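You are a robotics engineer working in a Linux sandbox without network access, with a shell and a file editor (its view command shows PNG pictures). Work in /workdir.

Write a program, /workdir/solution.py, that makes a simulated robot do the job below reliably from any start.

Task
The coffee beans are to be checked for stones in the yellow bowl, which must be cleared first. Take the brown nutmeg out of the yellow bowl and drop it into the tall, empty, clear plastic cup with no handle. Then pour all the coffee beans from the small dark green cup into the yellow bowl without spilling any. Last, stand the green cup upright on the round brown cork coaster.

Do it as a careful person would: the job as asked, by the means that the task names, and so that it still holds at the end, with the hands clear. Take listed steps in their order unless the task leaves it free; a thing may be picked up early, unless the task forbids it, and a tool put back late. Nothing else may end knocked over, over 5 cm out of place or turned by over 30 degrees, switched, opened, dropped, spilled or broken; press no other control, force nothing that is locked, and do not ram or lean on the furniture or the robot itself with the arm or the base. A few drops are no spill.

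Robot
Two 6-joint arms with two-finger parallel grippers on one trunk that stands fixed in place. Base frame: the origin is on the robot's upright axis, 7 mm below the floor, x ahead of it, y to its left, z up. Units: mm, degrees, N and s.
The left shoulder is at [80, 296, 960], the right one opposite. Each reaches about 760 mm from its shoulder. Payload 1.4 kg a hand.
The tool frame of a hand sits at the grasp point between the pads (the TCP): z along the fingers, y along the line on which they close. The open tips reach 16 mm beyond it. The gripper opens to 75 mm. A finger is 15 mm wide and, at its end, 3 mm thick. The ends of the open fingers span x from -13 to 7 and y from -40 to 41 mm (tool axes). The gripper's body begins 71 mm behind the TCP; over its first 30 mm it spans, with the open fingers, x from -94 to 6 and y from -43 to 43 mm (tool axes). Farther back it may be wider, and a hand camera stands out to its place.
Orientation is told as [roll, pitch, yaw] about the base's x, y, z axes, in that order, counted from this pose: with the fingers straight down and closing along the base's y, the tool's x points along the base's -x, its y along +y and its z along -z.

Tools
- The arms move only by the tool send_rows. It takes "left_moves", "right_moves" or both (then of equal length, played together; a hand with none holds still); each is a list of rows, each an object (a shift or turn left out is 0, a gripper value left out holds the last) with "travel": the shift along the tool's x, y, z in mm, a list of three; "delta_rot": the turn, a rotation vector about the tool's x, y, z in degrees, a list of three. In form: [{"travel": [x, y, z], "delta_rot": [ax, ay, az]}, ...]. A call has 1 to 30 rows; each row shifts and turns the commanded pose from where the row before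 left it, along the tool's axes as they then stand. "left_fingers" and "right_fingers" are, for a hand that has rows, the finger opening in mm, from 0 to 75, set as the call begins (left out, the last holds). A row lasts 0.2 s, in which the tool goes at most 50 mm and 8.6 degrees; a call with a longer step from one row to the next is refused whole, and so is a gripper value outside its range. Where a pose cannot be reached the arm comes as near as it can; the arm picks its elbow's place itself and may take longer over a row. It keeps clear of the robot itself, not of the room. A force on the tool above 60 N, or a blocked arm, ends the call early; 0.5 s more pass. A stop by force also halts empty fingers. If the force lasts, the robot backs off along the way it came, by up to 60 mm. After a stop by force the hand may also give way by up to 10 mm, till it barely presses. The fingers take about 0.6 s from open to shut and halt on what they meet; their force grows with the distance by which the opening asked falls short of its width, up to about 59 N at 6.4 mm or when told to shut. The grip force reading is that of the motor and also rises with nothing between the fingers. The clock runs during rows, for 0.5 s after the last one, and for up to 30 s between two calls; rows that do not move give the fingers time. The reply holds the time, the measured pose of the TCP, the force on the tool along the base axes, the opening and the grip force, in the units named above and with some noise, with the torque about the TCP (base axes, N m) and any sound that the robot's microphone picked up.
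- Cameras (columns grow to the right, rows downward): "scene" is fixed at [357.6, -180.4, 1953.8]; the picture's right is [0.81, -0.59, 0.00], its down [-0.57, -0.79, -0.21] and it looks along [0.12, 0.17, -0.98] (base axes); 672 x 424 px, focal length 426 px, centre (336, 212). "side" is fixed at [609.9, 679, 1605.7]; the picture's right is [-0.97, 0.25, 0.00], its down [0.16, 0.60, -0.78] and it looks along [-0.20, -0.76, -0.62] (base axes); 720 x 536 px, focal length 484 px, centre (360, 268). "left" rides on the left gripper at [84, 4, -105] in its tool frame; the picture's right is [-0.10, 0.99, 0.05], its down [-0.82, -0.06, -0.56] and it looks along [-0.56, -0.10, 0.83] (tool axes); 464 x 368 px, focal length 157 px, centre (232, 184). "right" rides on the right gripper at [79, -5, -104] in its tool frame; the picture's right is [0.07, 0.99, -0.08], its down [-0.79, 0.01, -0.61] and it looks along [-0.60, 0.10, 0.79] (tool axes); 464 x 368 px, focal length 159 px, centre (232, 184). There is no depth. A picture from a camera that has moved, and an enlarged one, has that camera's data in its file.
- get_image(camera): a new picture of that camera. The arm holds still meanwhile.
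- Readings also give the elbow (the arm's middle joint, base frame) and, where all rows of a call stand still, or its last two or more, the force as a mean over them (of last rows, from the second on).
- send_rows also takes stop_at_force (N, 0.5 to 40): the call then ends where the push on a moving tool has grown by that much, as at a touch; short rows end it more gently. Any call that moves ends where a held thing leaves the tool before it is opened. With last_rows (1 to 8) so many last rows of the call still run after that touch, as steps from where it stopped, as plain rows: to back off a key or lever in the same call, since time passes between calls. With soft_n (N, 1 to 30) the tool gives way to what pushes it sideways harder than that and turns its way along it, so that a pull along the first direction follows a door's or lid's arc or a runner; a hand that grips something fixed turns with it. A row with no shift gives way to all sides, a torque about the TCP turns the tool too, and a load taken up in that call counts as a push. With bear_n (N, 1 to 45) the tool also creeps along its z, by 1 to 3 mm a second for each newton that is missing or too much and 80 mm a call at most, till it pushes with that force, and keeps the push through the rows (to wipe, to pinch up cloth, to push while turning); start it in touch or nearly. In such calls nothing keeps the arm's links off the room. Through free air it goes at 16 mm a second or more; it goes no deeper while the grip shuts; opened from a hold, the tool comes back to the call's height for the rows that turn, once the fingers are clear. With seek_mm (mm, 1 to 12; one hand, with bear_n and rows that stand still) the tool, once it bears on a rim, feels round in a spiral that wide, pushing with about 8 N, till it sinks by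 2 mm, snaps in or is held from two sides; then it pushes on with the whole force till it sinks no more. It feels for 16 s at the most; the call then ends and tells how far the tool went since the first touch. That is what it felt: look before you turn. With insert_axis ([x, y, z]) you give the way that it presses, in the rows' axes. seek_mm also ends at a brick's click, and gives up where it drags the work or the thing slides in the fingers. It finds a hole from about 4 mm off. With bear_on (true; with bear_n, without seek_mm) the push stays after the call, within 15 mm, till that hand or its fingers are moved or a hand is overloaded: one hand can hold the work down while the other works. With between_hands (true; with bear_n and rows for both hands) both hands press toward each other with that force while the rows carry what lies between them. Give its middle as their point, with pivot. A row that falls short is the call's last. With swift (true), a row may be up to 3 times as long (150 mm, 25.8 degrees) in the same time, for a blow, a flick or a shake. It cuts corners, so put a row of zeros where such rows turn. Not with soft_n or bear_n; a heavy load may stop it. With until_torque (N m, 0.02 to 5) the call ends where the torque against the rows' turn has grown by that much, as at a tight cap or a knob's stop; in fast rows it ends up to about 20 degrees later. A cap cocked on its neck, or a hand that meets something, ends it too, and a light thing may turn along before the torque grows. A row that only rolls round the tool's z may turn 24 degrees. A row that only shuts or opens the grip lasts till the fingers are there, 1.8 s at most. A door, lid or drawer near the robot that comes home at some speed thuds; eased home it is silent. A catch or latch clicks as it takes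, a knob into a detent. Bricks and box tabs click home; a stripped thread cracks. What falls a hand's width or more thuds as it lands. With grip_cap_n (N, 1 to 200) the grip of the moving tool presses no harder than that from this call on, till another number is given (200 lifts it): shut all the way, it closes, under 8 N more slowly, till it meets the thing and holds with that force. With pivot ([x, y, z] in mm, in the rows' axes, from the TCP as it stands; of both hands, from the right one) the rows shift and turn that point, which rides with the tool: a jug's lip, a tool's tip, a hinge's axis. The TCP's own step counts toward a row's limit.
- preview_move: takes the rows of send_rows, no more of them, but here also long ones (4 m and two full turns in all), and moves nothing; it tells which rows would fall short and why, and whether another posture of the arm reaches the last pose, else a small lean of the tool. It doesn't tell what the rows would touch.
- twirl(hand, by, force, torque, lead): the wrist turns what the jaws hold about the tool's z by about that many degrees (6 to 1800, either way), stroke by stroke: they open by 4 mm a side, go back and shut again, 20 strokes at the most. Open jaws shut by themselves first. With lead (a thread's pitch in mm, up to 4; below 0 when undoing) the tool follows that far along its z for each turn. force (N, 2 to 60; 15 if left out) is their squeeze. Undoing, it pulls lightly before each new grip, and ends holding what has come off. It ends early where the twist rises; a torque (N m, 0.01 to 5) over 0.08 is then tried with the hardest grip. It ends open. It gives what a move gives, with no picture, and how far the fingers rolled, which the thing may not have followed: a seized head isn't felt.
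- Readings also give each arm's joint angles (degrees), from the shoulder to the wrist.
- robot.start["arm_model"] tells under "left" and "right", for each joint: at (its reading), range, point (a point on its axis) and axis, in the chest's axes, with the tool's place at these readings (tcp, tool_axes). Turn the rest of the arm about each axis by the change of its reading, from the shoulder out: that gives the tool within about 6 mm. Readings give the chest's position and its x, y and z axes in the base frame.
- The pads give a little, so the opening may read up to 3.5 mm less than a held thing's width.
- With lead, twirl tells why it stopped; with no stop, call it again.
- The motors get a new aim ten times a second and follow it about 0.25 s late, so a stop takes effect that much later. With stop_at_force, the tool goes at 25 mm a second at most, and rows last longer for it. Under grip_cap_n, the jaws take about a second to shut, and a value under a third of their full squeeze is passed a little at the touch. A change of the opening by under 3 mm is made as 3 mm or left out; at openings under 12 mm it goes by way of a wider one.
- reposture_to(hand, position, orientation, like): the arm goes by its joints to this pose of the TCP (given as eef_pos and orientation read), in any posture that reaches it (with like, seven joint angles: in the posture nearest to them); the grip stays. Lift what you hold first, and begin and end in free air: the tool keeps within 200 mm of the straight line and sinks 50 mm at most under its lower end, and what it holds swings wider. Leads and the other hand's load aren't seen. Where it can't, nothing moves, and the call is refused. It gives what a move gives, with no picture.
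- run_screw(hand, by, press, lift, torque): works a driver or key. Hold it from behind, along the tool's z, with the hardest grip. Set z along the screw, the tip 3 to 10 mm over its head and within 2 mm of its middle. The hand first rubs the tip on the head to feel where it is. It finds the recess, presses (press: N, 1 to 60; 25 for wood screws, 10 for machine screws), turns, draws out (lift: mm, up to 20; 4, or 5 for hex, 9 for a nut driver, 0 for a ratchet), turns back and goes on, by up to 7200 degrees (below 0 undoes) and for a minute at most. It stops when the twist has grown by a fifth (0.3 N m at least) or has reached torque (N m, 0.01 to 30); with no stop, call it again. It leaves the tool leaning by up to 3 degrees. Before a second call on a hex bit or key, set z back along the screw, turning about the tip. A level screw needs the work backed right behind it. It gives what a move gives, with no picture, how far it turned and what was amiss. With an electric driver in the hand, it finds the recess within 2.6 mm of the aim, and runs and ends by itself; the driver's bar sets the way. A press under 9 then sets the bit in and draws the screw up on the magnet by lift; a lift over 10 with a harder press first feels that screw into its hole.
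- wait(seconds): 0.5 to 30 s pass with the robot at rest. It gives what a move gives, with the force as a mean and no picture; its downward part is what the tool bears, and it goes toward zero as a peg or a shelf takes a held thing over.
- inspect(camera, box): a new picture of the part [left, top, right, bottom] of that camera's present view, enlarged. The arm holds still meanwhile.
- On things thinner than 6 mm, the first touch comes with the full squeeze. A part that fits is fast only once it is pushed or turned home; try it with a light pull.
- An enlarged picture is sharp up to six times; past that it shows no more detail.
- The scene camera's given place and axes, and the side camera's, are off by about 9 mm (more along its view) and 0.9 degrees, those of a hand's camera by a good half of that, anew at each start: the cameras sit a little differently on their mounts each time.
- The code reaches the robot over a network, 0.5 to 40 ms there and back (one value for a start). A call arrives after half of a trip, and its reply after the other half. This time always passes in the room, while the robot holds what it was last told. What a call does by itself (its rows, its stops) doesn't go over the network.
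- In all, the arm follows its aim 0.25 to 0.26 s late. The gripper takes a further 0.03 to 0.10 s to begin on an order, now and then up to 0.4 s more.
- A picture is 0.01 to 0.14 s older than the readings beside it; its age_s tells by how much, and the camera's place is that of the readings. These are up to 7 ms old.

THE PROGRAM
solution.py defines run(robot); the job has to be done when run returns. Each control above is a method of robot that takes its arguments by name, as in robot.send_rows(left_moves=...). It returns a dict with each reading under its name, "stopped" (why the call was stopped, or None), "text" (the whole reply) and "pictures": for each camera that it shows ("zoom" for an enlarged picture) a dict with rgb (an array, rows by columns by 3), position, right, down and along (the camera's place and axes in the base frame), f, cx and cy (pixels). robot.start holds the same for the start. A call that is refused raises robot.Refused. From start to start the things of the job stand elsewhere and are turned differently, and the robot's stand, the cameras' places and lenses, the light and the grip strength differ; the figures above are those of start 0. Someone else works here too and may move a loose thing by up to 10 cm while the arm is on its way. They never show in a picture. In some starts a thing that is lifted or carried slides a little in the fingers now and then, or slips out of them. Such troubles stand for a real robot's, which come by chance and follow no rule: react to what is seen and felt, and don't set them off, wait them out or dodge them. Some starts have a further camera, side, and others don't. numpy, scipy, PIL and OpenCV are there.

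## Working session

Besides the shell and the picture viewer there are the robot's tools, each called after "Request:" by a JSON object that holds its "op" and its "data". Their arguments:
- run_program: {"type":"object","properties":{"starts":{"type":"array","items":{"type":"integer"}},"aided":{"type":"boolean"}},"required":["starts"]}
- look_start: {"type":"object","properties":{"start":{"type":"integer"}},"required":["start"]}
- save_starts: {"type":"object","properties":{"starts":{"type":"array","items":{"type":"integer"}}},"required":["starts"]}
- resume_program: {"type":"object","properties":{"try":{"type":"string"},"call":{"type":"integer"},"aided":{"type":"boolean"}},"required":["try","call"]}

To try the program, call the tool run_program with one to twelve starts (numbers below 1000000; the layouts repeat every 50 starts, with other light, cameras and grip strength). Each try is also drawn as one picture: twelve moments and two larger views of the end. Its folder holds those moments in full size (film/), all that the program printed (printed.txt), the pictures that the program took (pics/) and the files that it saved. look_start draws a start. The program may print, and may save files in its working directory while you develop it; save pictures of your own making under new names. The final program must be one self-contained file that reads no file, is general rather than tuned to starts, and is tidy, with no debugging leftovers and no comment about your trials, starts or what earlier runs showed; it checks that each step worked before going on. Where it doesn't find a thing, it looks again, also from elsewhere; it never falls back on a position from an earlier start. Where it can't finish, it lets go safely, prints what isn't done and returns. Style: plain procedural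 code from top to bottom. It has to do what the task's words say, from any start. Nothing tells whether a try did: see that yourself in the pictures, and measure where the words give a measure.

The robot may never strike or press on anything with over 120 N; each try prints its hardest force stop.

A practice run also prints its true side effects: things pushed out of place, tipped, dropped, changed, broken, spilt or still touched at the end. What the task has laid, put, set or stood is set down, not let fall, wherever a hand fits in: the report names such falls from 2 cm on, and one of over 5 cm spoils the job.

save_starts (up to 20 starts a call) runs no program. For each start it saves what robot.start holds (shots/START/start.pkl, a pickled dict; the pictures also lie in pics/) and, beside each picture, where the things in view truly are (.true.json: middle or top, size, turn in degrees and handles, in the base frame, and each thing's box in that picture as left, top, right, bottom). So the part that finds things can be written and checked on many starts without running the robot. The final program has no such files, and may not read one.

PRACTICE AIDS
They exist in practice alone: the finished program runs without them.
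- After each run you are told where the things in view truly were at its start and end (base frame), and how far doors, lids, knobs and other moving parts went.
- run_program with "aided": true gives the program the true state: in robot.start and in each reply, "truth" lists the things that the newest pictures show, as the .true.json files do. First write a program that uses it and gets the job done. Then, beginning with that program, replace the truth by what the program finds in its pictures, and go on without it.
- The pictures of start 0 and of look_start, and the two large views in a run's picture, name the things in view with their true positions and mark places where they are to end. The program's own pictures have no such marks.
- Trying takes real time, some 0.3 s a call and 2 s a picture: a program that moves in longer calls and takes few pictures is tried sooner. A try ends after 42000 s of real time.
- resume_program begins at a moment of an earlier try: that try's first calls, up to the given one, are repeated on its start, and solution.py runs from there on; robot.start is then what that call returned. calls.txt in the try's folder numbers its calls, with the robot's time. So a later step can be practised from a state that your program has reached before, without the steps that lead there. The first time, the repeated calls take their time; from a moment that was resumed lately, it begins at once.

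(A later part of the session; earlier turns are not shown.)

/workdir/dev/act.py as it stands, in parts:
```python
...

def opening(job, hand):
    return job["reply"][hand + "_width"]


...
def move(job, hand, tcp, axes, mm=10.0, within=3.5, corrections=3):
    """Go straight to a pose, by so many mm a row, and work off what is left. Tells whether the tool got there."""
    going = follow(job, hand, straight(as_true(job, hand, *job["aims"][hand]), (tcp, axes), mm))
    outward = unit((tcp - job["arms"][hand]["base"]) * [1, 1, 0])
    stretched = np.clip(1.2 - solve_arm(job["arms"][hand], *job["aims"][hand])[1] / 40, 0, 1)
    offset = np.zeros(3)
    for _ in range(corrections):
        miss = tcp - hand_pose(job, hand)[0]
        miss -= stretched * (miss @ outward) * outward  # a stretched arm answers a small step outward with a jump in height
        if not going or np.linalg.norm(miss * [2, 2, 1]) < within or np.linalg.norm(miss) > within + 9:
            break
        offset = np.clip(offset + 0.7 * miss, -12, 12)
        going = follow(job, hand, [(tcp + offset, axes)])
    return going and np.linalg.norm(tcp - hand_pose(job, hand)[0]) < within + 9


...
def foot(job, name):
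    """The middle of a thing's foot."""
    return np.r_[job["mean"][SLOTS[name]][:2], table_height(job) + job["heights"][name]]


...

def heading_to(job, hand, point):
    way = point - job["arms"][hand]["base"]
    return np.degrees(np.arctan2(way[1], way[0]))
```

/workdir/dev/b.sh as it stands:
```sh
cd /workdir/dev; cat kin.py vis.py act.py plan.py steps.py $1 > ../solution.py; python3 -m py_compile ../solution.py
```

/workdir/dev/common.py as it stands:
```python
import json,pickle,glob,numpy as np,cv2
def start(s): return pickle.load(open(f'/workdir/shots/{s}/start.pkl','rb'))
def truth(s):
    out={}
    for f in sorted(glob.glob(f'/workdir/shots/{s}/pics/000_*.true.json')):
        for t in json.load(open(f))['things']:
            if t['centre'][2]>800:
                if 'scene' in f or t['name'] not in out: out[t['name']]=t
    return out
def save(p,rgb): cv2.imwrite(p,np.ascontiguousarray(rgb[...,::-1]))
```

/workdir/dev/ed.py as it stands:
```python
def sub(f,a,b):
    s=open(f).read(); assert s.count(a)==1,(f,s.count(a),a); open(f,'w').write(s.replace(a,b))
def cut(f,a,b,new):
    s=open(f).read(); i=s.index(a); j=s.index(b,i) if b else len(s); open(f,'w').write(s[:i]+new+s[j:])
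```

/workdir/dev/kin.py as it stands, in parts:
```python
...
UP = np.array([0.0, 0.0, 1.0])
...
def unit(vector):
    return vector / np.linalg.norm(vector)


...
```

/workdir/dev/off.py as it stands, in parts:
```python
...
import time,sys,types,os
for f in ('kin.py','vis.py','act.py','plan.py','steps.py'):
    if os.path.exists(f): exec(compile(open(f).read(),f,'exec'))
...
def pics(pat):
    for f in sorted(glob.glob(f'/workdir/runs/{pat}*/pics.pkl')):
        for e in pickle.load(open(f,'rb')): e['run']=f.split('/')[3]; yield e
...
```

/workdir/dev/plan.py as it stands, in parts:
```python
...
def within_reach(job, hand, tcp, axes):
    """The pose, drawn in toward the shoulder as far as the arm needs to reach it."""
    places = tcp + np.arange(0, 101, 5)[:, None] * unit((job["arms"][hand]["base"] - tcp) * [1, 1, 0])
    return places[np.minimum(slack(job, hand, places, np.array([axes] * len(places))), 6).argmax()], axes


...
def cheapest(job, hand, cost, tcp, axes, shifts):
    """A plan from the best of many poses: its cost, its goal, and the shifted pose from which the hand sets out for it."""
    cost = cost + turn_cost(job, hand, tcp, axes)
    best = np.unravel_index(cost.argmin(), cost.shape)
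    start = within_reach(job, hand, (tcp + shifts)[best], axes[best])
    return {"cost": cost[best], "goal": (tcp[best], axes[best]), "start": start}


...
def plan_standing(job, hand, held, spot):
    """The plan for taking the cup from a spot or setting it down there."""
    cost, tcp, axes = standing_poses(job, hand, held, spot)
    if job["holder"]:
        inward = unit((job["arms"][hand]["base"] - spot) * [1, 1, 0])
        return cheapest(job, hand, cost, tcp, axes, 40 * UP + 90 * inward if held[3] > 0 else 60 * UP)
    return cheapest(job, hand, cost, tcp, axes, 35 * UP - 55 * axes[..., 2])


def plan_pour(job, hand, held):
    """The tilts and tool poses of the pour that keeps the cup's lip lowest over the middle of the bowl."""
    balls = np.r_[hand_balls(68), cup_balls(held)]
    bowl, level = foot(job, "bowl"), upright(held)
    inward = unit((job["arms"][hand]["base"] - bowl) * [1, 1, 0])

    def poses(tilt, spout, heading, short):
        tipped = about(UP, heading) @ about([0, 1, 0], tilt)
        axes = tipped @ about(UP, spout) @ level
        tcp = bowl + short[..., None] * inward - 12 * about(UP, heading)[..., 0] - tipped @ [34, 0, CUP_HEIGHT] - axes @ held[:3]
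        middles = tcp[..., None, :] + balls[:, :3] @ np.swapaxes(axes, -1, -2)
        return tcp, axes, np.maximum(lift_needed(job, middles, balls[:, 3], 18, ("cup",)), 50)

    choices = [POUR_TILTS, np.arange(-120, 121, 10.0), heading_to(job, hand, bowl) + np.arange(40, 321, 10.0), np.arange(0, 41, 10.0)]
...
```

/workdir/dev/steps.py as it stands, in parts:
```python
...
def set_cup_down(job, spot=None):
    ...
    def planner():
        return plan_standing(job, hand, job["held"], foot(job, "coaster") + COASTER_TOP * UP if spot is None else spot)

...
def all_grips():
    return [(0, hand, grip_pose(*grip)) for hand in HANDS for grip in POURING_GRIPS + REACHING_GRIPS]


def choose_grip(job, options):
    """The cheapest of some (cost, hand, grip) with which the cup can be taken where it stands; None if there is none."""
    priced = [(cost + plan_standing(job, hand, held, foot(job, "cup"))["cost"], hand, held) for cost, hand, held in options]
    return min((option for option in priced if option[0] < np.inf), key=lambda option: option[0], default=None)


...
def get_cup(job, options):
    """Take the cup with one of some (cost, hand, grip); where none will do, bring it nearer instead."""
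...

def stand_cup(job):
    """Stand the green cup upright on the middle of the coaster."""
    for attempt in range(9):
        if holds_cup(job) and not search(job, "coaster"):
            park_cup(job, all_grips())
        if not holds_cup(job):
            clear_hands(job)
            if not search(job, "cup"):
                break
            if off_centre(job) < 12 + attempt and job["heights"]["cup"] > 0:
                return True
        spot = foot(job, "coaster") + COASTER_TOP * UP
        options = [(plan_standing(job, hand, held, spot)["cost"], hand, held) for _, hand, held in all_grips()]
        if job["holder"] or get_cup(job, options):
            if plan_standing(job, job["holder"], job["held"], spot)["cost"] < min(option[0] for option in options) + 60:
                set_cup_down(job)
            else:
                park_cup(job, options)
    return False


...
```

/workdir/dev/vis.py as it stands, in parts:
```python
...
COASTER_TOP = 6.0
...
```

```bash
cd /workdir/dev && python3 - <<'E'
from ed import *
sub('steps.py','''def stand_cup(job):''','''def coaster_cost(job, hand, held):
    """How awkward it is to stand the cup on the coaster with a grip; one that leaves no reach to spare costs more."""
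    spot = foot(job, "coaster") + COASTER_TOP * UP
    beyond = spot + 10 * unit((spot - job["arms"][hand]["base"]) * [1, 1, 0])
    there, farther = (plan_standing(job, hand, held, place)["cost"] for place in (spot, beyond))
    return max(there, min(farther, there + 40))


def stand_cup(job):''')
sub('steps.py','''        spot = foot(job, "coaster") + COASTER_TOP * UP
        options = [(plan_standing(job, hand, held, spot)["cost"], hand, held) for _, hand, held in all_grips()]
        if job["holder"] or get_cup(job, options):
            if plan_standing(job, job["holder"], job["held"], spot)["cost"] < min(option[0] for option in options) + 60:''','''        options = [(coaster_cost(job, hand, held), hand, held) for _, hand, held in all_grips()]
        if job["holder"] or get_cup(job, options):
            cost = plan_standing(job, job["holder"], job["held"], foot(job, "coaster") + COASTER_TOP * UP)["cost"]
            if cost < min(option[0] for option in options) + 60:''')
E
cat > t40.py <<'E'
exec(open('off.py').read())
for run,ns in(('034_start3040',(125,156,185)),):
  for e in pics(run):
    job=e['job']
    if e['n'] in ns:
        options = [(coaster_cost(job, hand, held), hand, held) for _, hand, held in all_grips()]
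        print([(round(o[0],0),round(plan_standing(job,o[1],o[2],foot(job,'cup'))['cost'],0)) for o in options if o[0]<np.inf],choose_grip(job,options))
E
python3 t40.py | sed 's/np.float64//g'; grep -l "take_cup (left,\[47.6" ../runs/0[23]*/log.txt
```

```text
[((111.0), (54.0)), ((74.0), (114.0))] ((165.62857362192852), 'left', array([45. ,  0. , 30.9, -0.9,  0. , -0.4]))
[((64.0), (54.0)), ((38.0), (114.0))] ((118.19335894373495), 'left', array([45. ,  0. , 30.9, -0.9,  0. , -0.4]))
[((62.0), (54.0)), ((35.0), (115.0))] ((115.9396490846315), 'left', array([45. ,  0. , 30.9, -0.9,  0. , -0.4]))
```

```bash
cd /workdir/dev && python3 - <<'E'
from ed import *
cut('steps.py','def coaster_cost(','def stand_cup(','')
sub('steps.py','''        options = [(coaster_cost(job, hand, held), hand, held) for _, hand, held in all_grips()]
        if job["holder"] or get_cup(job, options):
            cost = plan_standing(job, job["holder"], job["held"], foot(job, "coaster") + COASTER_TOP * UP)["cost"]
            if cost < min(option[0] for option in options) + 60:''','''        spot = foot(job, "coaster") + COASTER_TOP * UP
        options = [(plan_standing(job, hand, held, spot)["cost"], hand, held) for _, hand, held in all_grips()]
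        if job["holder"] or get_cup(job, options):
            if plan_coaster(job)["cost"] < min(option[0] for option in options) + 60:''')
sub('steps.py','''        return plan_standing(job, hand, job["held"], foot(job, "coaster") + COASTER_TOP * UP if spot is None else spot)''','''        return plan_coaster(job) if spot is None else plan_standing(job, hand, job["held"], spot)''')
sub('plan.py','''def plan_pour(job, hand, held):''','''def plan_coaster(job):
    """The plan for setting the held cup on the coaster: on its middle or, where the arm hardly reaches that, just short of it."""
    hand, middle = job["holder"], foot(job, "coaster") + COASTER_TOP * UP
    exact, short = (plan_standing(job, hand, job["held"], middle + mm * inward(job, hand, middle)) for mm in (0, 7))
    return exact if exact["cost"] < short["cost"] + 20 else short


def plan_pour(job, hand, held):''')
sub('act.py','''def opening(job, hand):''','''def inward(job, hand, point):
    """The level direction from a point toward the shoulder."""
    return unit((job["arms"][hand]["base"] - point) * [1, 1, 0])


def heading_to(job, hand, point):
    way = -inward(job, hand, point)
    return np.degrees(np.arctan2(way[1], way[0]))


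def opening(job, hand):''')
s=open('act.py').read();i=s.rindex('\n\ndef heading_to');open('act.py','w').write(s[:i])
sub('act.py','''    outward = unit((tcp - job["arms"][hand]["base"]) * [1, 1, 0])''','''    outward = -inward(job, hand, tcp)''')
sub('plan.py','''[:, None] * unit((job["arms"][hand]["base"] - tcp) * [1, 1, 0])''','''[:, None] * inward(job, hand, tcp)''')
sub('plan.py','''        inward = unit((job["arms"][hand]["base"] - spot) * [1, 1, 0])
        return cheapest(job, hand, cost, tcp, axes, 40 * UP + 90 * inward if''','''        return cheapest(job, hand, cost, tcp, axes, 40 * UP + 90 * inward(job, hand, spot) if''')
sub('plan.py','''    inward = unit((job["arms"][hand]["base"] - bowl) * [1, 1, 0])
''','''    nearer = inward(job, hand, bowl)
''')
sub('plan.py','short[..., None] * inward - 12','short[..., None] * nearer - 12')
E
cat > t40.py <<'E'
exec(open('off.py').read())
for e in pics('034_start3040'):
    job=e['job']
    if e['n']>140 and job['holder'] and e['cam']=='scene': p=plan_coaster(job);print(p['cost'],p['goal'][0])
E
python3 t40.py; sh b.sh harness.py; python3 -m pyflakes ../solution.py 2>&1 | head
```

```text
23.244214431695994 [751.8 196.  931.9]
25.186474122451123 [749.7 196.7 931.6]
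9.054768159600405 [754.  197.  928.1]
python3.13: No module named pyflakes
```

Request:
{"op": "run_program", "data": {"starts": [3001,3003,3008,3041,3043,3044,3045,3046,3047,3048,3049,4040]}}

```text
start 3001: the program ran to its end; ended at 132 s after 102 calls; force stops 0; side effects: none; picture: runs/036_start3001/film.png
truly, at the start (base frame, mm): nutmeg middle [565.0, -122.0, 889.0], turned -86.0 degrees; shaker cup middle [546.0, -419.0, 951.0], turned -20.0 degrees; coffee bean cup middle [477.0, 31.0, 909.0], turned 4.0 degrees; yellow bowl middle [565.0, -122.0, 907.0], turned -86.0 degrees; coaster middle [488.0, 215.0, 879.0], turned 121.0 degrees; coffee tin middle [529.0, 447.0, 921.0], turned -69.0 degrees; glass middle [425.0, -259.0, 624.0], turned 138.0 degrees; tall glass middle [444.0, 207.0, 643.0], turned -17.0 degrees; plate middle [481.0, 413.0, 663.0], turned -46.0 degrees; plate middle [481.0, 413.0, 658.0], turned 44.0 degrees; plate middle [481.0, 412.0, 652.0], turned -120.0 degrees; plate middle [481.0, 413.0, 646.0], turned -22.0 degrees; tall glass middle [403.0, 128.0, 643.0], turned -13.0 degrees; plate middle [481.0, 413.0, 640.0], turned 131.0 degrees; ramekin middle [438.0, -393.0, 599.0], turned -32.0 degrees; plate middle [481.0, 413.0, 634.0], turned -97.0 degrees
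truly, at the end (base frame, mm): nutmeg middle [558.0, -409.0, 890.0], turned -156.0 degrees; shaker cup middle [546.0, -419.0, 951.0], turned -20.0 degrees; coffee bean cup middle [485.0, 222.0, 915.0], turned 166.0 degrees; yellow bowl middle [565.0, -122.0, 907.0], turned -86.0 degrees; coaster middle [489.0, 222.0, 879.0], turned 120.0 degrees; microwave door middle [313.0, -626.0, 1102.0], turned to 0.0 degrees (shut 0.0, open 100.0); coffee tin middle [529.0, 447.0, 921.0], turned -69.0 degrees; microwave time dial middle [62.0, -617.0, 1106.0], turned to -0.0 degrees (shut 0.0, open 330.0); microwave stop button middle [85.0, -624.0, 1010.0], slid to -0.0 (shut 0.0, open 2.0)
truly, parts that move: microwave door turns from 0 (shut) to 100 (open) degrees: 0 at the start, 0 to 0 on the way, 0 at the end; microwave stop button slides from 0 (shut) to 2 (open) mm: -0 at the start, -0 to -0 on the way, -0 at the end; milk frother switch slides from 0 (shut) to 16 (open) mm: 0 at the start, 0 to 0 on the way, 0 at the end; microwave time dial turns from 0 (shut) to 330 (open) degrees: -0 at the start, -0 to -0 on the way, -0 at the end; milk frother whisk turns from 0 (shut) to 360 (open) degrees: 0 at the start, 0 to 0 on the way, 0 at the end; coffee maker switch slides from 0 (shut) to 16 (open) mm: 0 at the start, 0 to 0 on the way, 0 at the end; coffee maker lid turns from 0 (shut) to 110 (open) degrees: 105 at the start, 105 to 105 on the way, 105 at the end

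start 3003: the program ran to its end; ended at 170 s after 133 calls; force stops 0; side effects: none; picture: runs/036_start3003/film.png
truly, at the start (base frame, mm): nutmeg middle [579.0, -103.0, 894.0], turned -86.0 degrees; shaker cup middle [555.0, -270.0, 956.0], turned 32.0 degrees; coffee bean cup middle [662.0, 64.0, 914.0], turned -60.0 degrees; yellow bowl middle [579.0, -103.0, 912.0], turned -86.0 degrees; coaster middle [554.0, 323.0, 885.0], turned -14.0 degrees; coffee tin middle [538.0, 465.0, 927.0], turned -68.0 degrees; plate middle [498.0, 321.0, 669.0], turned -45.0 degrees; plate middle [498.0, 321.0, 663.0], turned 44.0 degrees; plate middle [498.0, 321.0, 657.0], turned -119.0 degrees; glass middle [437.0, -252.0, 629.0], turned 124.0 degrees; plate middle [498.0, 321.0, 651.0], turned -21.0 degrees; plate middle [498.0, 321.0, 645.0], turned 132.0 degrees; plate middle [498.0, 321.0, 640.0], turned -96.0 degrees; plate middle [498.0, 321.0, 634.0], turned 13.0 degrees; plate middle [498.0, 321.0, 629.0], turned -141.0 degrees; glass middle [490.0, -335.0, 629.0], turned 115.0 degrees
truly, at the end (base frame, mm): nutmeg middle [573.0, -269.0, 896.0], turned 132.0 degrees; shaker cup middle [555.0, -270.0, 956.0], turned 32.0 degrees; coffee bean cup middle [552.0, 324.0, 920.0], turned -43.0 degrees; yellow bowl middle [579.0, -104.0, 912.0], turned -86.0 degrees; coaster middle [554.0, 323.0, 885.0], turned -14.0 degrees; coffee tin middle [538.0, 465.0, 927.0], turned -68.0 degrees; microwave door middle [340.0, -719.0, 1107.0], turned to 0.0 degrees (shut 0.0, open 100.0)
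truly, parts that move: microwave door turns from 0 (shut) to 100 (open) degrees: 0 at the start, 0 to 0 on the way, 0 at the end; milk frother switch slides from 0 (shut) to 16 (open) mm: 0 at the start, 0 to 0 on the way, 0 at the end; coffee maker switch slides from 0 (shut) to 16 (open) mm: 0 at the start, 0 to 0 on the way, 0 at the end

start 3008: the program ran to its end; ended at 174 s after 142 calls; force stops 0; side effects: none; picture: runs/036_start3008/film.png
truly, at the start (base frame, mm): nutmeg middle [665.0, -63.0, 902.0], turned -85.0 degrees; shaker cup middle [593.0, -253.0, 963.0], turned 29.0 degrees; coffee bean cup middle [650.0, 112.0, 921.0], turned -111.0 degrees; yellow bowl middle [665.0, -63.0, 919.0], turned -85.0 degrees; coaster middle [624.0, 235.0, 891.0], turned -20.0 degrees; tall glass middle [539.0, 238.0, 656.0], turned -16.0 degrees; coffee tin middle [617.0, 504.0, 934.0], turned -68.0 degrees; glass middle [547.0, -225.0, 636.0], turned 152.0 degrees; plate middle [572.0, 444.0, 676.0], turned -44.0 degrees; plate middle [572.0, 444.0, 671.0], turned 45.0 degrees; ramekin middle [557.0, -335.0, 611.0], turned -77.0 degrees; plate middle [572.0, 444.0, 664.0], turned -119.0 degrees; plate middle [572.0, 445.0, 658.0], turned -20.0 degrees; plate middle [571.0, 444.0, 652.0], turned 132.0 degrees; tall glass middle [553.0, 152.0, 656.0], turned 36.0 degrees; plate middle [572.0, 445.0, 647.0], turned -96.0 degrees
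truly, at the end (base frame, mm): nutmeg middle [601.0, -268.0, 903.0], turned 67.0 degrees; shaker cup middle [593.0, -253.0, 963.0], turned 29.0 degrees; coffee bean cup middle [625.0, 236.0, 927.0], turned -110.0 degrees; yellow bowl middle [665.0, -64.0, 919.0], turned -85.0 degrees; coaster middle [627.0, 236.0, 891.0], turned -20.0 degrees; microwave time dial middle [175.0, -594.0, 1119.0], turned to -0.0 degrees (shut 0.0, open 330.0); microwave stop button middle [197.0, -601.0, 1023.0], slid to -0.0 (shut 0.0, open 2.0); microwave start button middle [153.0, -604.0, 1023.0], slid to -0.0 (shut 0.0, open 2.0); microwave door middle [425.0, -598.0, 1114.0], turned to 0.0 degrees (shut 0.0, open 100.0); coffee tin middle [617.0, 504.0, 934.0], turned -68.0 degrees
truly, parts that move: microwave door turns from 0 (shut) to 100 (open) degrees: 0 at the start, 0 to 0 on the way, 0 at the end; microwave stop button slides from 0 (shut) to 2 (open) mm: -0 at the start, -0 to -0 on the way, -0 at the end; microwave start button slides from 0 (shut) to 2 (open) mm: -0 at the start, -0 to -0 on the way, -0 at the end; microwave time dial turns from 0 (shut) to 330 (open) degrees: -0 at the start, -0 to -0 on the way, -0 at the end; milk frother switch slides from 0 (shut) to 16 (open) mm: 0 at the start, 0 to 0 on the way, 0 at the end; coffee maker switch slides from 0 (shut) to 16 (open) mm: 0 at the start, 0 to 0 on the way, 0 at the end

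start 3041: the program ran to its end; ended at 125 s after 109 calls; force stops 0; side effects: none; picture: runs/036_start3041/film.png
truly, at the start (base frame, mm): nutmeg middle [493.0, -69.0, 889.0], turned -91.0 degrees; shaker cup middle [510.0, -217.0, 951.0], turned 8.0 degrees; coffee bean cup middle [602.0, 96.0, 909.0], turned 13.0 degrees; yellow bowl middle [493.0, -69.0, 907.0], turned -91.0 degrees; coaster middle [460.0, 197.0, 879.0], turned 155.0 degrees; coffee tin middle [502.0, 501.0, 921.0], turned -73.0 degrees; glass middle [372.0, -241.0, 624.0], turned 146.0 degrees; tall glass middle [384.0, 178.0, 644.0], turned 15.0 degrees; plate middle [484.0, 402.0, 663.0], turned -50.0 degrees; plate middle [483.0, 402.0, 658.0], turned 39.0 degrees; plate middle [483.0, 402.0, 652.0], turned -125.0 degrees; glass middle [425.0, -159.0, 624.0], turned 104.0 degrees; plate middle [483.0, 402.0, 646.0], turned -26.0 degrees; plate middle [483.0, 402.0, 640.0], turned 127.0 degrees; plate middle [484.0, 402.0, 635.0], turned -101.0 degrees; ramekin middle [391.0, -372.0, 599.0], turned -82.0 degrees
truly, at the end (base frame, mm): nutmeg middle [509.0, -221.0, 889.0], turned -59.0 degrees; shaker cup middle [510.0, -217.0, 951.0], turned 8.0 degrees; coffee bean cup middle [457.0, 197.0, 915.0], turned 18.0 degrees; yellow bowl middle [493.0, -68.0, 907.0], turned -91.0 degrees; coaster middle [461.0, 195.0, 879.0], turned 155.0 degrees; microwave door middle [233.0, -621.0, 1102.0], turned to 0.0 degrees (shut 0.0, open 100.0); coffee tin middle [502.0, 501.0, 921.0], turned -73.0 degrees
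truly, parts that move: milk frother switch slides from 0 (shut) to 16 (open) mm: 0 at the start, 0 to 0 on the way, 0 at the end; microwave door turns from 0 (shut) to 100 (open) degrees: 0 at the start, 0 to 0 on the way, 0 at the end; microwave stop button slides from 0 (shut) to 2 (open) mm: -0 at the start, -0 to -0 on the way, -0 at the end; coffee maker switch slides from 0 (shut) to 16 (open) mm: 0 at the start, 0 to 0 on the way, 0 at the end

start 3043: the program ran to its end; ended at 162 s after 124 calls; force stops 0; side effects: none; picture: runs/036_start3043/film.png
truly, at the start (base frame, mm): nutmeg middle [586.0, -2.0, 900.0], turned -94.0 degrees; shaker cup middle [508.0, -278.0, 962.0], turned 30.0 degrees; coffee bean cup middle [677.0, 224.0, 920.0], turned 66.0 degrees; yellow bowl middle [586.0, -2.0, 918.0], turned -94.0 degrees; coaster middle [571.0, 278.0, 890.0], turned -166.0 degrees; glass middle [459.0, -285.0, 635.0], turned 106.0 degrees; ramekin middle [426.0, -405.0, 610.0], turned -86.0 degrees; tall glass middle [496.0, 178.0, 655.0], turned -33.0 degrees; plate middle [563.0, 363.0, 674.0], turned -53.0 degrees; plate middle [563.0, 363.0, 669.0], turned 36.0 degrees; glass middle [494.0, -185.0, 635.0], turned 102.0 degrees; plate middle [563.0, 362.0, 663.0], turned -128.0 degrees; plate middle [563.0, 363.0, 657.0], turned -30.0 degrees; tall glass middle [561.0, -300.0, 655.0], turned -147.0 degrees; glass middle [427.0, -100.0, 635.0], turned 81.0 degrees; plate middle [562.0, 362.0, 651.0], turned 123.0 degrees
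truly, at the end (base frame, mm): nutmeg middle [495.0, -271.0, 901.0], turned -144.0 degrees; shaker cup middle [508.0, -278.0, 962.0], turned 30.0 degrees; coffee bean cup middle [571.0, 279.0, 926.0], turned 66.0 degrees; yellow bowl middle [586.0, -2.0, 918.0], turned -94.0 degrees; coaster middle [571.0, 278.0, 890.0], turned -166.0 degrees; microwave door middle [254.0, -644.0, 1113.0], turned to 0.0 degrees (shut 0.0, open 100.0)
truly, parts that move: microwave door turns from 0 (shut) to 100 (open) degrees: 0 at the start, 0 to 0 on the way, 0 at the end; milk frother switch slides from 0 (shut) to 16 (open) mm: 0 at the start, 0 to 0 on the way, 0 at the end; coffee maker switch slides from 0 (shut) to 16 (open) mm: 0 at the start, 0 to 0 on the way, 0 at the end

start 3044: the program ran to its end; ended at 129 s after 90 calls; force stops 0; side effects: none; picture: runs/036_start3044/film.png
truly, at the start (base frame, mm): nutmeg middle [522.0, -93.0, 901.0], turned -90.0 degrees; shaker cup middle [452.0, -346.0, 962.0], turned 71.0 degrees; coffee bean cup middle [590.0, 152.0, 920.0], turned -142.0 degrees; yellow bowl middle [522.0, -93.0, 918.0], turned -90.0 degrees; coaster middle [501.0, 352.0, 891.0], turned -146.0 degrees; coffee tin middle [527.0, 477.0, 933.0], turned -73.0 degrees; tall glass middle [409.0, 187.0, 655.0], turned 29.0 degrees; glass middle [414.0, -195.0, 635.0], turned 105.0 degrees; glass middle [421.0, -290.0, 635.0], turned 92.0 degrees; plate middle [511.0, 377.0, 675.0], turned -50.0 degrees; plate middle [511.0, 377.0, 669.0], turned 40.0 degrees; plate middle [511.0, 377.0, 663.0], turned -124.0 degrees; plate middle [511.0, 377.0, 657.0], turned -26.0 degrees; plate middle [510.0, 377.0, 651.0], turned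 127.0 degrees; plate middle [511.0, 377.0, 646.0], turned -101.0 degrees; glass middle [420.0, -92.0, 635.0], turned 78.0 degrees
truly, at the end (base frame, mm): nutmeg middle [458.0, -339.0, 901.0], turned -109.0 degrees; shaker cup middle [452.0, -346.0, 962.0], turned 71.0 degrees; coffee bean cup middle [504.0, 350.0, 926.0], turned 12.0 degrees; yellow bowl middle [522.0, -93.0, 918.0], turned -90.0 degrees; coaster middle [501.0, 352.0, 891.0], turned -146.0 degrees; microwave door middle [269.0, -647.0, 1113.0], turned to 0.0 degrees (shut 0.0, open 100.0); coffee tin middle [527.0, 477.0, 933.0], turned -73.0 degrees; microwave time dial middle [19.0, -620.0, 1118.0], turned to -0.0 degrees (shut 0.0, open 330.0); microwave stop button middle [41.0, -629.0, 1022.0], slid to -0.0 (shut 0.0, open 2.0); microwave start button middle [-3.0, -629.0, 1022.0], slid to -0.0 (shut 0.0, open 2.0)
truly, parts that move: microwave door turns from 0 (shut) to 100 (open) degrees: 0 at the start, 0 to 0 on the way, 0 at the end; microwave time dial turns from 0 (shut) to 330 (open) degrees: -0 at the start, -0 to -0 on the way, -0 at the end; microwave stop button slides from 0 (shut) to 2 (open) mm: -0 at the start, -0 to -0 on the way, -0 at the end; microwave start button slides from 0 (shut) to 2 (open) mm: -0 at the start, -0 to -0 on the way, -0 at the end; milk frother switch slides from 0 (shut) to 16 (open) mm: 0 at the start, 0 to 0 on the way, 0 at the end; coffee maker switch slides from 0 (shut) to 16 (open) mm: 0 at the start, 0 to 0 on the way, 0 at the end

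start 3045: the program ran to its end; ended at 195 s after 151 calls; force stops 0; side effects: none; picture: runs/036_start3045/film.png
truly, at the start (base frame, mm): nutmeg middle [602.0, -109.0, 900.0], turned -88.0 degrees; shaker cup middle [520.0, -348.0, 962.0], turned -34.0 degrees; coffee bean cup middle [703.0, 60.0, 920.0], turned -153.0 degrees; yellow bowl middle [602.0, -109.0, 918.0], turned -88.0 degrees; coaster middle [661.0, 258.0, 891.0], turned -40.0 degrees; plate middle [495.0, 358.0, 675.0], turned -48.0 degrees; plate middle [495.0, 358.0, 669.0], turned 42.0 degrees; plate middle [495.0, 358.0, 663.0], turned -122.0 degrees; glass middle [449.0, -318.0, 635.0], turned 118.0 degrees; plate middle [495.0, 359.0, 657.0], turned -24.0 degrees; glass middle [427.0, -208.0, 635.0], turned 133.0 degrees; plate middle [494.0, 358.0, 651.0], turned 129.0 degrees; plate middle [495.0, 359.0, 646.0], turned -99.0 degrees; plate middle [495.0, 359.0, 640.0], turned 11.0 degrees; tall glass middle [450.0, 154.0, 655.0], turned -19.0 degrees; plate middle [494.0, 359.0, 635.0], turned -144.0 degrees
truly, at the end (base frame, mm): nutmeg middle [531.0, -357.0, 904.0], turned -4.0 degrees; shaker cup middle [520.0, -348.0, 962.0], turned -34.0 degrees; coffee bean cup middle [668.0, 258.0, 926.0], turned -144.0 degrees; yellow bowl middle [602.0, -109.0, 918.0], turned -88.0 degrees; coaster middle [667.0, 258.0, 891.0], turned -40.0 degrees; microwave door middle [289.0, -674.0, 1113.0], turned to 0.0 degrees (shut 0.0, open 100.0); coffee tin middle [586.0, 461.0, 933.0], turned -71.0 degrees
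truly, parts that move: milk frother switch slides from 0 (shut) to 16 (open) mm: 0 at the start, 0 to 0 on the way, 0 at the end; microwave door turns from 0 (shut) to 100 (open) degrees: 0 at the start, 0 to 0 on the way, 0 at the end; coffee maker switch slides from 0 (shut) to 16 (open) mm: 0 at the start, 0 to 0 on the way, 0 at the end

start 3046: the program ran to its end; ended at 119 s after 89 calls; force stops 0; side effects: none; picture: runs/036_start3046/film.png
truly, at the start (base frame, mm): nutmeg middle [575.0, -128.0, 894.0], turned -89.0 degrees; shaker cup middle [460.0, -337.0, 955.0], turned 113.0 degrees; coffee bean cup middle [591.0, 95.0, 913.0], turned 87.0 degrees; yellow bowl middle [575.0, -128.0, 911.0], turned -89.0 degrees; coaster middle [467.0, 295.0, 883.0], turned -63.0 degrees; coffee tin middle [566.0, 442.0, 925.0], turned -72.0 degrees; glass middle [461.0, -332.0, 628.0], turned 112.0 degrees; plate middle [549.0, 342.0, 667.0], turned -48.0 degrees; plate middle [548.0, 342.0, 662.0], turned 41.0 degrees; plate middle [548.0, 341.0, 656.0], turned -123.0 degrees; plate middle [548.0, 342.0, 650.0], turned -24.0 degrees; plate middle [548.0, 342.0, 644.0], turned 128.0 degrees; glass middle [519.0, -221.0, 628.0], turned 100.0 degrees; plate middle [548.0, 342.0, 639.0], turned -100.0 degrees; plate middle [548.0, 342.0, 633.0], turned 10.0 degrees; plate middle [548.0, 342.0, 627.0], turned -145.0 degrees
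truly, at the end (base frame, mm): nutmeg middle [465.0, -339.0, 894.0], turned -116.0 degrees; shaker cup middle [460.0, -337.0, 955.0], turned 113.0 degrees; coffee bean cup middle [471.0, 292.0, 919.0], turned 117.0 degrees; yellow bowl middle [575.0, -128.0, 911.0], turned -89.0 degrees; coaster middle [469.0, 292.0, 883.0], turned -63.0 degrees; coffee tin middle [566.0, 442.0, 925.0], turned -72.0 degrees; microwave door middle [331.0, -688.0, 1106.0], turned to 0.0 degrees (shut 0.0, open 100.0)
truly, parts that move: microwave door turns from 0 (shut) to 100 (open) degrees: 0 at the start, 0 to 0 on the way, 0 at the end; milk frother switch slides from 0 (shut) to 16 (open) mm: 0 at the start, 0 to 0 on the way, 0 at the end

start 3047: the program ran to its end; ended at 171 s after 121 calls; force stops 0; side effects: none; picture: runs/036_start3047/film.png
truly, at the start (base frame, mm): nutmeg middle [582.0, -177.0, 899.0], turned -89.0 degrees; shaker cup middle [479.0, -412.0, 960.0], turned -114.0 degrees; coffee bean cup middle [514.0, -14.0, 918.0], turned -6.0 degrees; yellow bowl middle [582.0, -177.0, 916.0], turned -89.0 degrees; coaster middle [733.0, 235.0, 888.0], turned -43.0 degrees; coffee tin middle [569.0, 393.0, 930.0], turned -71.0 degrees; plate middle [520.0, 346.0, 672.0], turned -48.0 degrees; glass middle [456.0, -233.0, 633.0], turned 110.0 degrees; plate middle [520.0, 346.0, 667.0], turned 42.0 degrees; glass middle [481.0, -324.0, 633.0], turned 98.0 degrees; plate middle [520.0, 345.0, 661.0], turned -122.0 degrees; plate middle [520.0, 346.0, 655.0], turned -24.0 degrees; plate middle [519.0, 346.0, 649.0], turned 129.0 degrees; plate middle [520.0, 346.0, 644.0], turned -99.0 degrees; plate middle [520.0, 346.0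, 638.0], turned 11.0 degrees; plate middle [519.0, 346.0, 632.0], turned -144.0 degrees
truly, at the end (base frame, mm): nutmeg middle [470.0, -415.0, 899.0], turned -120.0 degrees; shaker cup middle [480.0, -412.0, 960.0], turned -114.0 degrees; coffee bean cup middle [735.0, 234.0, 924.0], turned -102.0 degrees; yellow bowl middle [582.0, -177.0, 916.0], turned -89.0 degrees; coaster middle [733.0, 235.0, 888.0], turned -43.0 degrees; coffee tin middle [569.0, 393.0, 930.0], turned -71.0 degrees; microwave door middle [309.0, -685.0, 1111.0], turned to 0.0 degrees (shut 0.0, open 100.0); microwave time dial middle [59.0, -666.0, 1116.0], turned to -0.0 degrees (shut 0.0, open 330.0)
truly, parts that move: microwave door turns from 0 (shut) to 100 (open) degrees: 0 at the start, 0 to 0 on the way, 0 at the end; microwave time dial turns from 0 (shut) to 330 (open) degrees: -0 at the start, -0 to -0 on the way, -0 at the end; milk frother switch slides from 0 (shut) to 16 (open) mm: 0 at the start, 0 to 0 on the way, 0 at the end; milk frother whisk turns from 0 (shut) to 360 (open) degrees: 0 at the start, 0 to 0 on the way, 0 at the end; coffee maker switch slides from 0 (shut) to 16 (open) mm: 0 at the start, 0 to 0 on the way, 0 at the end; middle back window first louvre turns from 0 (shut) to 70 (open) degrees: 52 at the start, 52 to 52 on the way, 52 at the end

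start 3048: the program ran to its end; ended at 159 s after 122 calls; force stops 0; side effects: none; picture: runs/036_start3048/film.png
truly, at the start (base frame, mm): nutmeg middle [574.0, -147.0, 887.0], turned -89.0 degrees; shaker cup middle [529.0, -369.0, 948.0], turned -121.0 degrees; coffee bean cup middle [502.0, 96.0, 906.0], turned 35.0 degrees; yellow bowl middle [574.0, -147.0, 904.0], turned -89.0 degrees; coaster middle [701.0, 139.0, 877.0], turned 85.0 degrees; coffee tin middle [565.0, 423.0, 919.0], turned -72.0 degrees; glass middle [426.0, -293.0, 621.0], turned 161.0 degrees; plate middle [515.0, 375.0, 661.0], turned -48.0 degrees; plate middle [515.0, 375.0, 655.0], turned 41.0 degrees; plate middle [515.0, 374.0, 649.0], turned -123.0 degrees; glass middle [437.0, -187.0, 621.0], turned 98.0 degrees; plate middle [515.0, 375.0, 643.0], turned -24.0 degrees; tall glass middle [469.0, 170.0, 641.0], turned -20.0 degrees; plate middle [515.0, 374.0, 637.0], turned 129.0 degrees; plate middle [515.0, 375.0, 632.0], turned -100.0 degrees; ramekin middle [448.0, -402.0, 596.0], turned -81.0 degrees
truly, at the end (base frame, mm): nutmeg middle [523.0, -372.0, 887.0], turned -120.0 degrees; shaker cup middle [529.0, -369.0, 948.0], turned -121.0 degrees; coffee bean cup middle [702.0, 140.0, 912.0], turned 45.0 degrees; yellow bowl middle [574.0, -145.0, 904.0], turned -89.0 degrees; coaster middle [702.0, 139.0, 877.0], turned 85.0 degrees; microwave door middle [298.0, -655.0, 1099.0], turned to 0.0 degrees (shut 0.0, open 100.0); coffee tin middle [565.0, 423.0, 919.0], turned -72.0 degrees; microwave time dial middle [48.0, -634.0, 1104.0], turned to -0.0 degrees (shut 0.0, open 330.0); microwave stop button middle [70.0, -643.0, 1008.0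], slid to -0.0 (shut 0.0, open 2.0); microwave start button middle [26.0, -643.0, 1008.0], slid to -0.0 (shut 0.0, open 2.0)
truly, parts that move: microwave door turns from 0 (shut) to 100 (open) degrees: 0 at the start, 0 to 0 on the way, 0 at the end; microwave stop button slides from 0 (shut) to 2 (open) mm: -0 at the start, -0 to -0 on the way, -0 at the end; microwave time dial turns from 0 (shut) to 330 (open) degrees: -0 at the start, -0 to -0 on the way, -0 at the end; microwave start button slides from 0 (shut) to 2 (open) mm: -0 at the start, -0 to -0 on the way, -0 at the end; milk frother switch slides from 0 (shut) to 16 (open) mm: 0 at the start, 0 to 0 on the way, 0 at the end; coffee maker switch slides from 0 (shut) to 16 (open) mm: 0 at the start, 0 to 0 on the way, 0 at the end

start 3049: the program ran to its end; ended at 211 s after 162 calls; force stops 0; side effects: none; picture: runs/036_start3049/film.png
truly, at the start (base frame, mm): nutmeg middle [617.0, -140.0, 885.0], turned -85.0 degrees; shaker cup middle [631.0, -369.0, 946.0], turned 91.0 degrees; coffee bean cup middle [671.0, -5.0, 904.0], turned -166.0 degrees; yellow bowl middle [617.0, -140.0, 902.0], turned -85.0 degrees; coaster middle [715.0, 340.0, 874.0], turned 174.0 degrees; coffee tin middle [569.0, 428.0, 916.0], turned -68.0 degrees; glass middle [510.0, -273.0, 619.0], turned 149.0 degrees; glass middle [477.0, -162.0, 619.0], turned 80.0 degrees; plate middle [522.0, 399.0, 658.0], turned -44.0 degrees; plate middle [522.0, 399.0, 653.0], turned 45.0 degrees; ramekin middle [519.0, -409.0, 594.0], turned -52.0 degrees; tall glass middle [489.0, 193.0, 639.0], turned -16.0 degrees; plate middle [522.0, 399.0, 647.0], turned -119.0 degrees; plate middle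 [522.0, 400.0, 641.0], turned -20.0 degrees; plate middle [521.0, 399.0, 635.0], turned 132.0 degrees; tall glass middle [621.0, -257.0, 639.0], turned -138.0 degrees
truly, at the end (base frame, mm): nutmeg middle [615.0, -381.0, 887.0], turned 53.0 degrees; shaker cup middle [632.0, -369.0, 946.0], turned 90.0 degrees; coffee bean cup middle [720.0, 341.0, 910.0], turned -131.0 degrees; yellow bowl middle [619.0, -140.0, 902.0], turned -85.0 degrees; coaster middle [715.0, 340.0, 874.0], turned 174.0 degrees; microwave door middle [375.0, -643.0, 1097.0], turned to 0.0 degrees (shut 0.0, open 100.0); coffee tin middle [569.0, 428.0, 916.0], turned -68.0 degrees
truly, parts that move: microwave door turns from 0 (shut) to 100 (open) degrees: 0 at the start, 0 to 0 on the way, 0 at the end; milk frother switch slides from 0 (shut) to 16 (open) mm: 0 at the start, 0 to 0 on the way, 0 at the end; coffee maker switch slides from 0 (shut) to 16 (open) mm: 0 at the start, 0 to 0 on the way, 0 at the end; coffee maker lid turns from 0 (shut) to 110 (open) degrees: 105 at the start, 105 to 105 on the way, 105 at the end

start 4040: the program ran to its end; ended at 205 s after 158 calls; force stops 0; side effects: none; picture: runs/036_start4040/film.png
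truly, at the start (base frame, mm): nutmeg middle [582.0, -195.0, 886.0], turned -94.0 degrees; shaker cup middle [567.0, -386.0, 948.0], turned 5.0 degrees; coffee bean cup middle [613.0, -24.0, 906.0], turned -149.0 degrees; yellow bowl middle [582.0, -195.0, 904.0], turned -94.0 degrees; coaster middle [757.0, 192.0, 876.0], turned -141.0 degrees; glass middle [429.0, -329.0, 621.0], turned 102.0 degrees; coffee tin middle [618.0, 374.0, 918.0], turned -76.0 degrees; glass middle [481.0, -232.0, 621.0], turned 102.0 degrees; plate middle [565.0, 326.0, 660.0], turned -53.0 degrees; ramekin middle [437.0, -443.0, 596.0], turned -85.0 degrees; plate middle [564.0, 326.0, 655.0], turned 37.0 degrees; plate middle [564.0, 326.0, 649.0], turned -127.0 degrees; plate middle [565.0, 326.0, 643.0], turned -29.0 degrees; plate middle [564.0, 326.0, 637.0], turned 124.0 degrees; glass middle [485.0, -142.0, 621.0], turned 64.0 degrees; plate middle [565.0, 326.0, 631.0], turned -104.0 degrees
truly, at the end (base frame, mm): nutmeg middle [580.0, -382.0, 890.0], turned -170.0 degrees; shaker cup middle [567.0, -386.0, 948.0], turned 5.0 degrees; coffee bean cup middle [761.0, 191.0, 911.0], turned -118.0 degrees; yellow bowl middle [582.0, -194.0, 904.0], turned -94.0 degrees; coaster middle [757.0, 192.0, 876.0], turned -141.0 degrees; microwave door middle [267.0, -684.0, 1099.0], turned to 0.0 degrees (shut 0.0, open 100.0); coffee tin middle [618.0, 374.0, 918.0], turned -76.0 degrees
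truly, parts that move: microwave door turns from 0 (shut) to 100 (open) degrees: 0 at the start, 0 to 0 on the way, 0 at the end; milk frother switch slides from 0 (shut) to 16 (open) mm: 0 at the start, 0 to 0 on the way, 0 at the end; milk frother whisk turns from 0 (shut) to 360 (open) degrees: 0 at the start, 0 to 0 on the way, 0 at the end; coffee maker switch slides from 0 (shut) to 16 (open) mm: 0 at the start, 0 to 0 on the way, 0 at the end
```

```bash
cd /workdir/dev && python3 an2.py 036 900; cat ../runs/036*/printed.txt; sh b.sh; awk 'length>130' ../solution.py | wc -l; awk 'length>140{print FILENAME": "FNR": "length}' kin.py vis.py act.py plan.py steps.py; python3 - <<'E'
import ast,re
s=open('/workdir/solution.py').read();t=ast.parse(s)
names=[n.name for n in t.body if isinstance(n,ast.FunctionDef)]+[x.id for n in t.body if isinstance(n,ast.Assign) for x in n.targets if isinstance(x,ast.Name)]
used=[n.id for n in ast.walk(t) if isinstance(n,ast.Name) and isinstance(n.ctx,ast.Load)]
print('unused',[n for n in names if n not in used], 'dups',[n for n in set(names) if names.count(n)>1])
for f in ast.walk(t):
    if isinstance(f,ast.FunctionDef):
        st={n.id for n in ast.walk(f) if isinstance(n,ast.Name) and isinstance(n.ctx,ast.Store)}|{a.arg for a in f.args.args}
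        ld={n.id for n in ast.walk(f) if isinstance(n,ast.Name) and isinstance(n.ctx,ast.Load)}
        if st-ld-{'_'}:print(f.name,'unused',st-ld-{'_'})
        if st&set(names):print(f.name,'shadows',st&set(names))
print(len(s.split('\n')),len(s))
E
```

```text
3001 | takeLp; #73 slid[-8,8,0,0]; #76 w66.6>65.5; pour; #91 slid[8,-9,0,0]; #94 e[4,2,15]; #95 e[4,3,19]; off4
3003 | #28 shaker jump 16; takeLr; takeLp; pour; off3
3008 | takeLr; takeLp; pour; off0
3041 | takeLp; #85 w67.5>65.5; pour; #102 e[-1,-2,11]; #103 e[-2,-2,12]; off2
3043 | takeLr; takeLp; pour; off2
3044 | takeLp; pour; off3
3045 | #37 w25.6>24.3; takeLr; takeLp; #98 w65.8>64.6; pour; #112 slid[3,-10,0,0]; takeLr; off6
3046 | takeLp; #60 w68.2>67.4; #68 w67.4>65.3; pour; off1
3047 | takeLp; pour; takeLr; off3
3048 | takeLp; pour; takeLr; off9
3049 | #27 bowl jump 16; takeLr; takeLp; pour; takeLr; off6
4040 | takeLr; takeRp; #105 w67.0>65.8; #108 w65.8>65.1; pour; #117 w64.0>63.1; takeLr; #151 e[4,0,12]; #152 e[4,0,15]; off6
18
plan.py: 289: 149
unused ['run'] dups []
fuse shadows {'foot'}
misfit shadows {'foot'}
1584 78839
```

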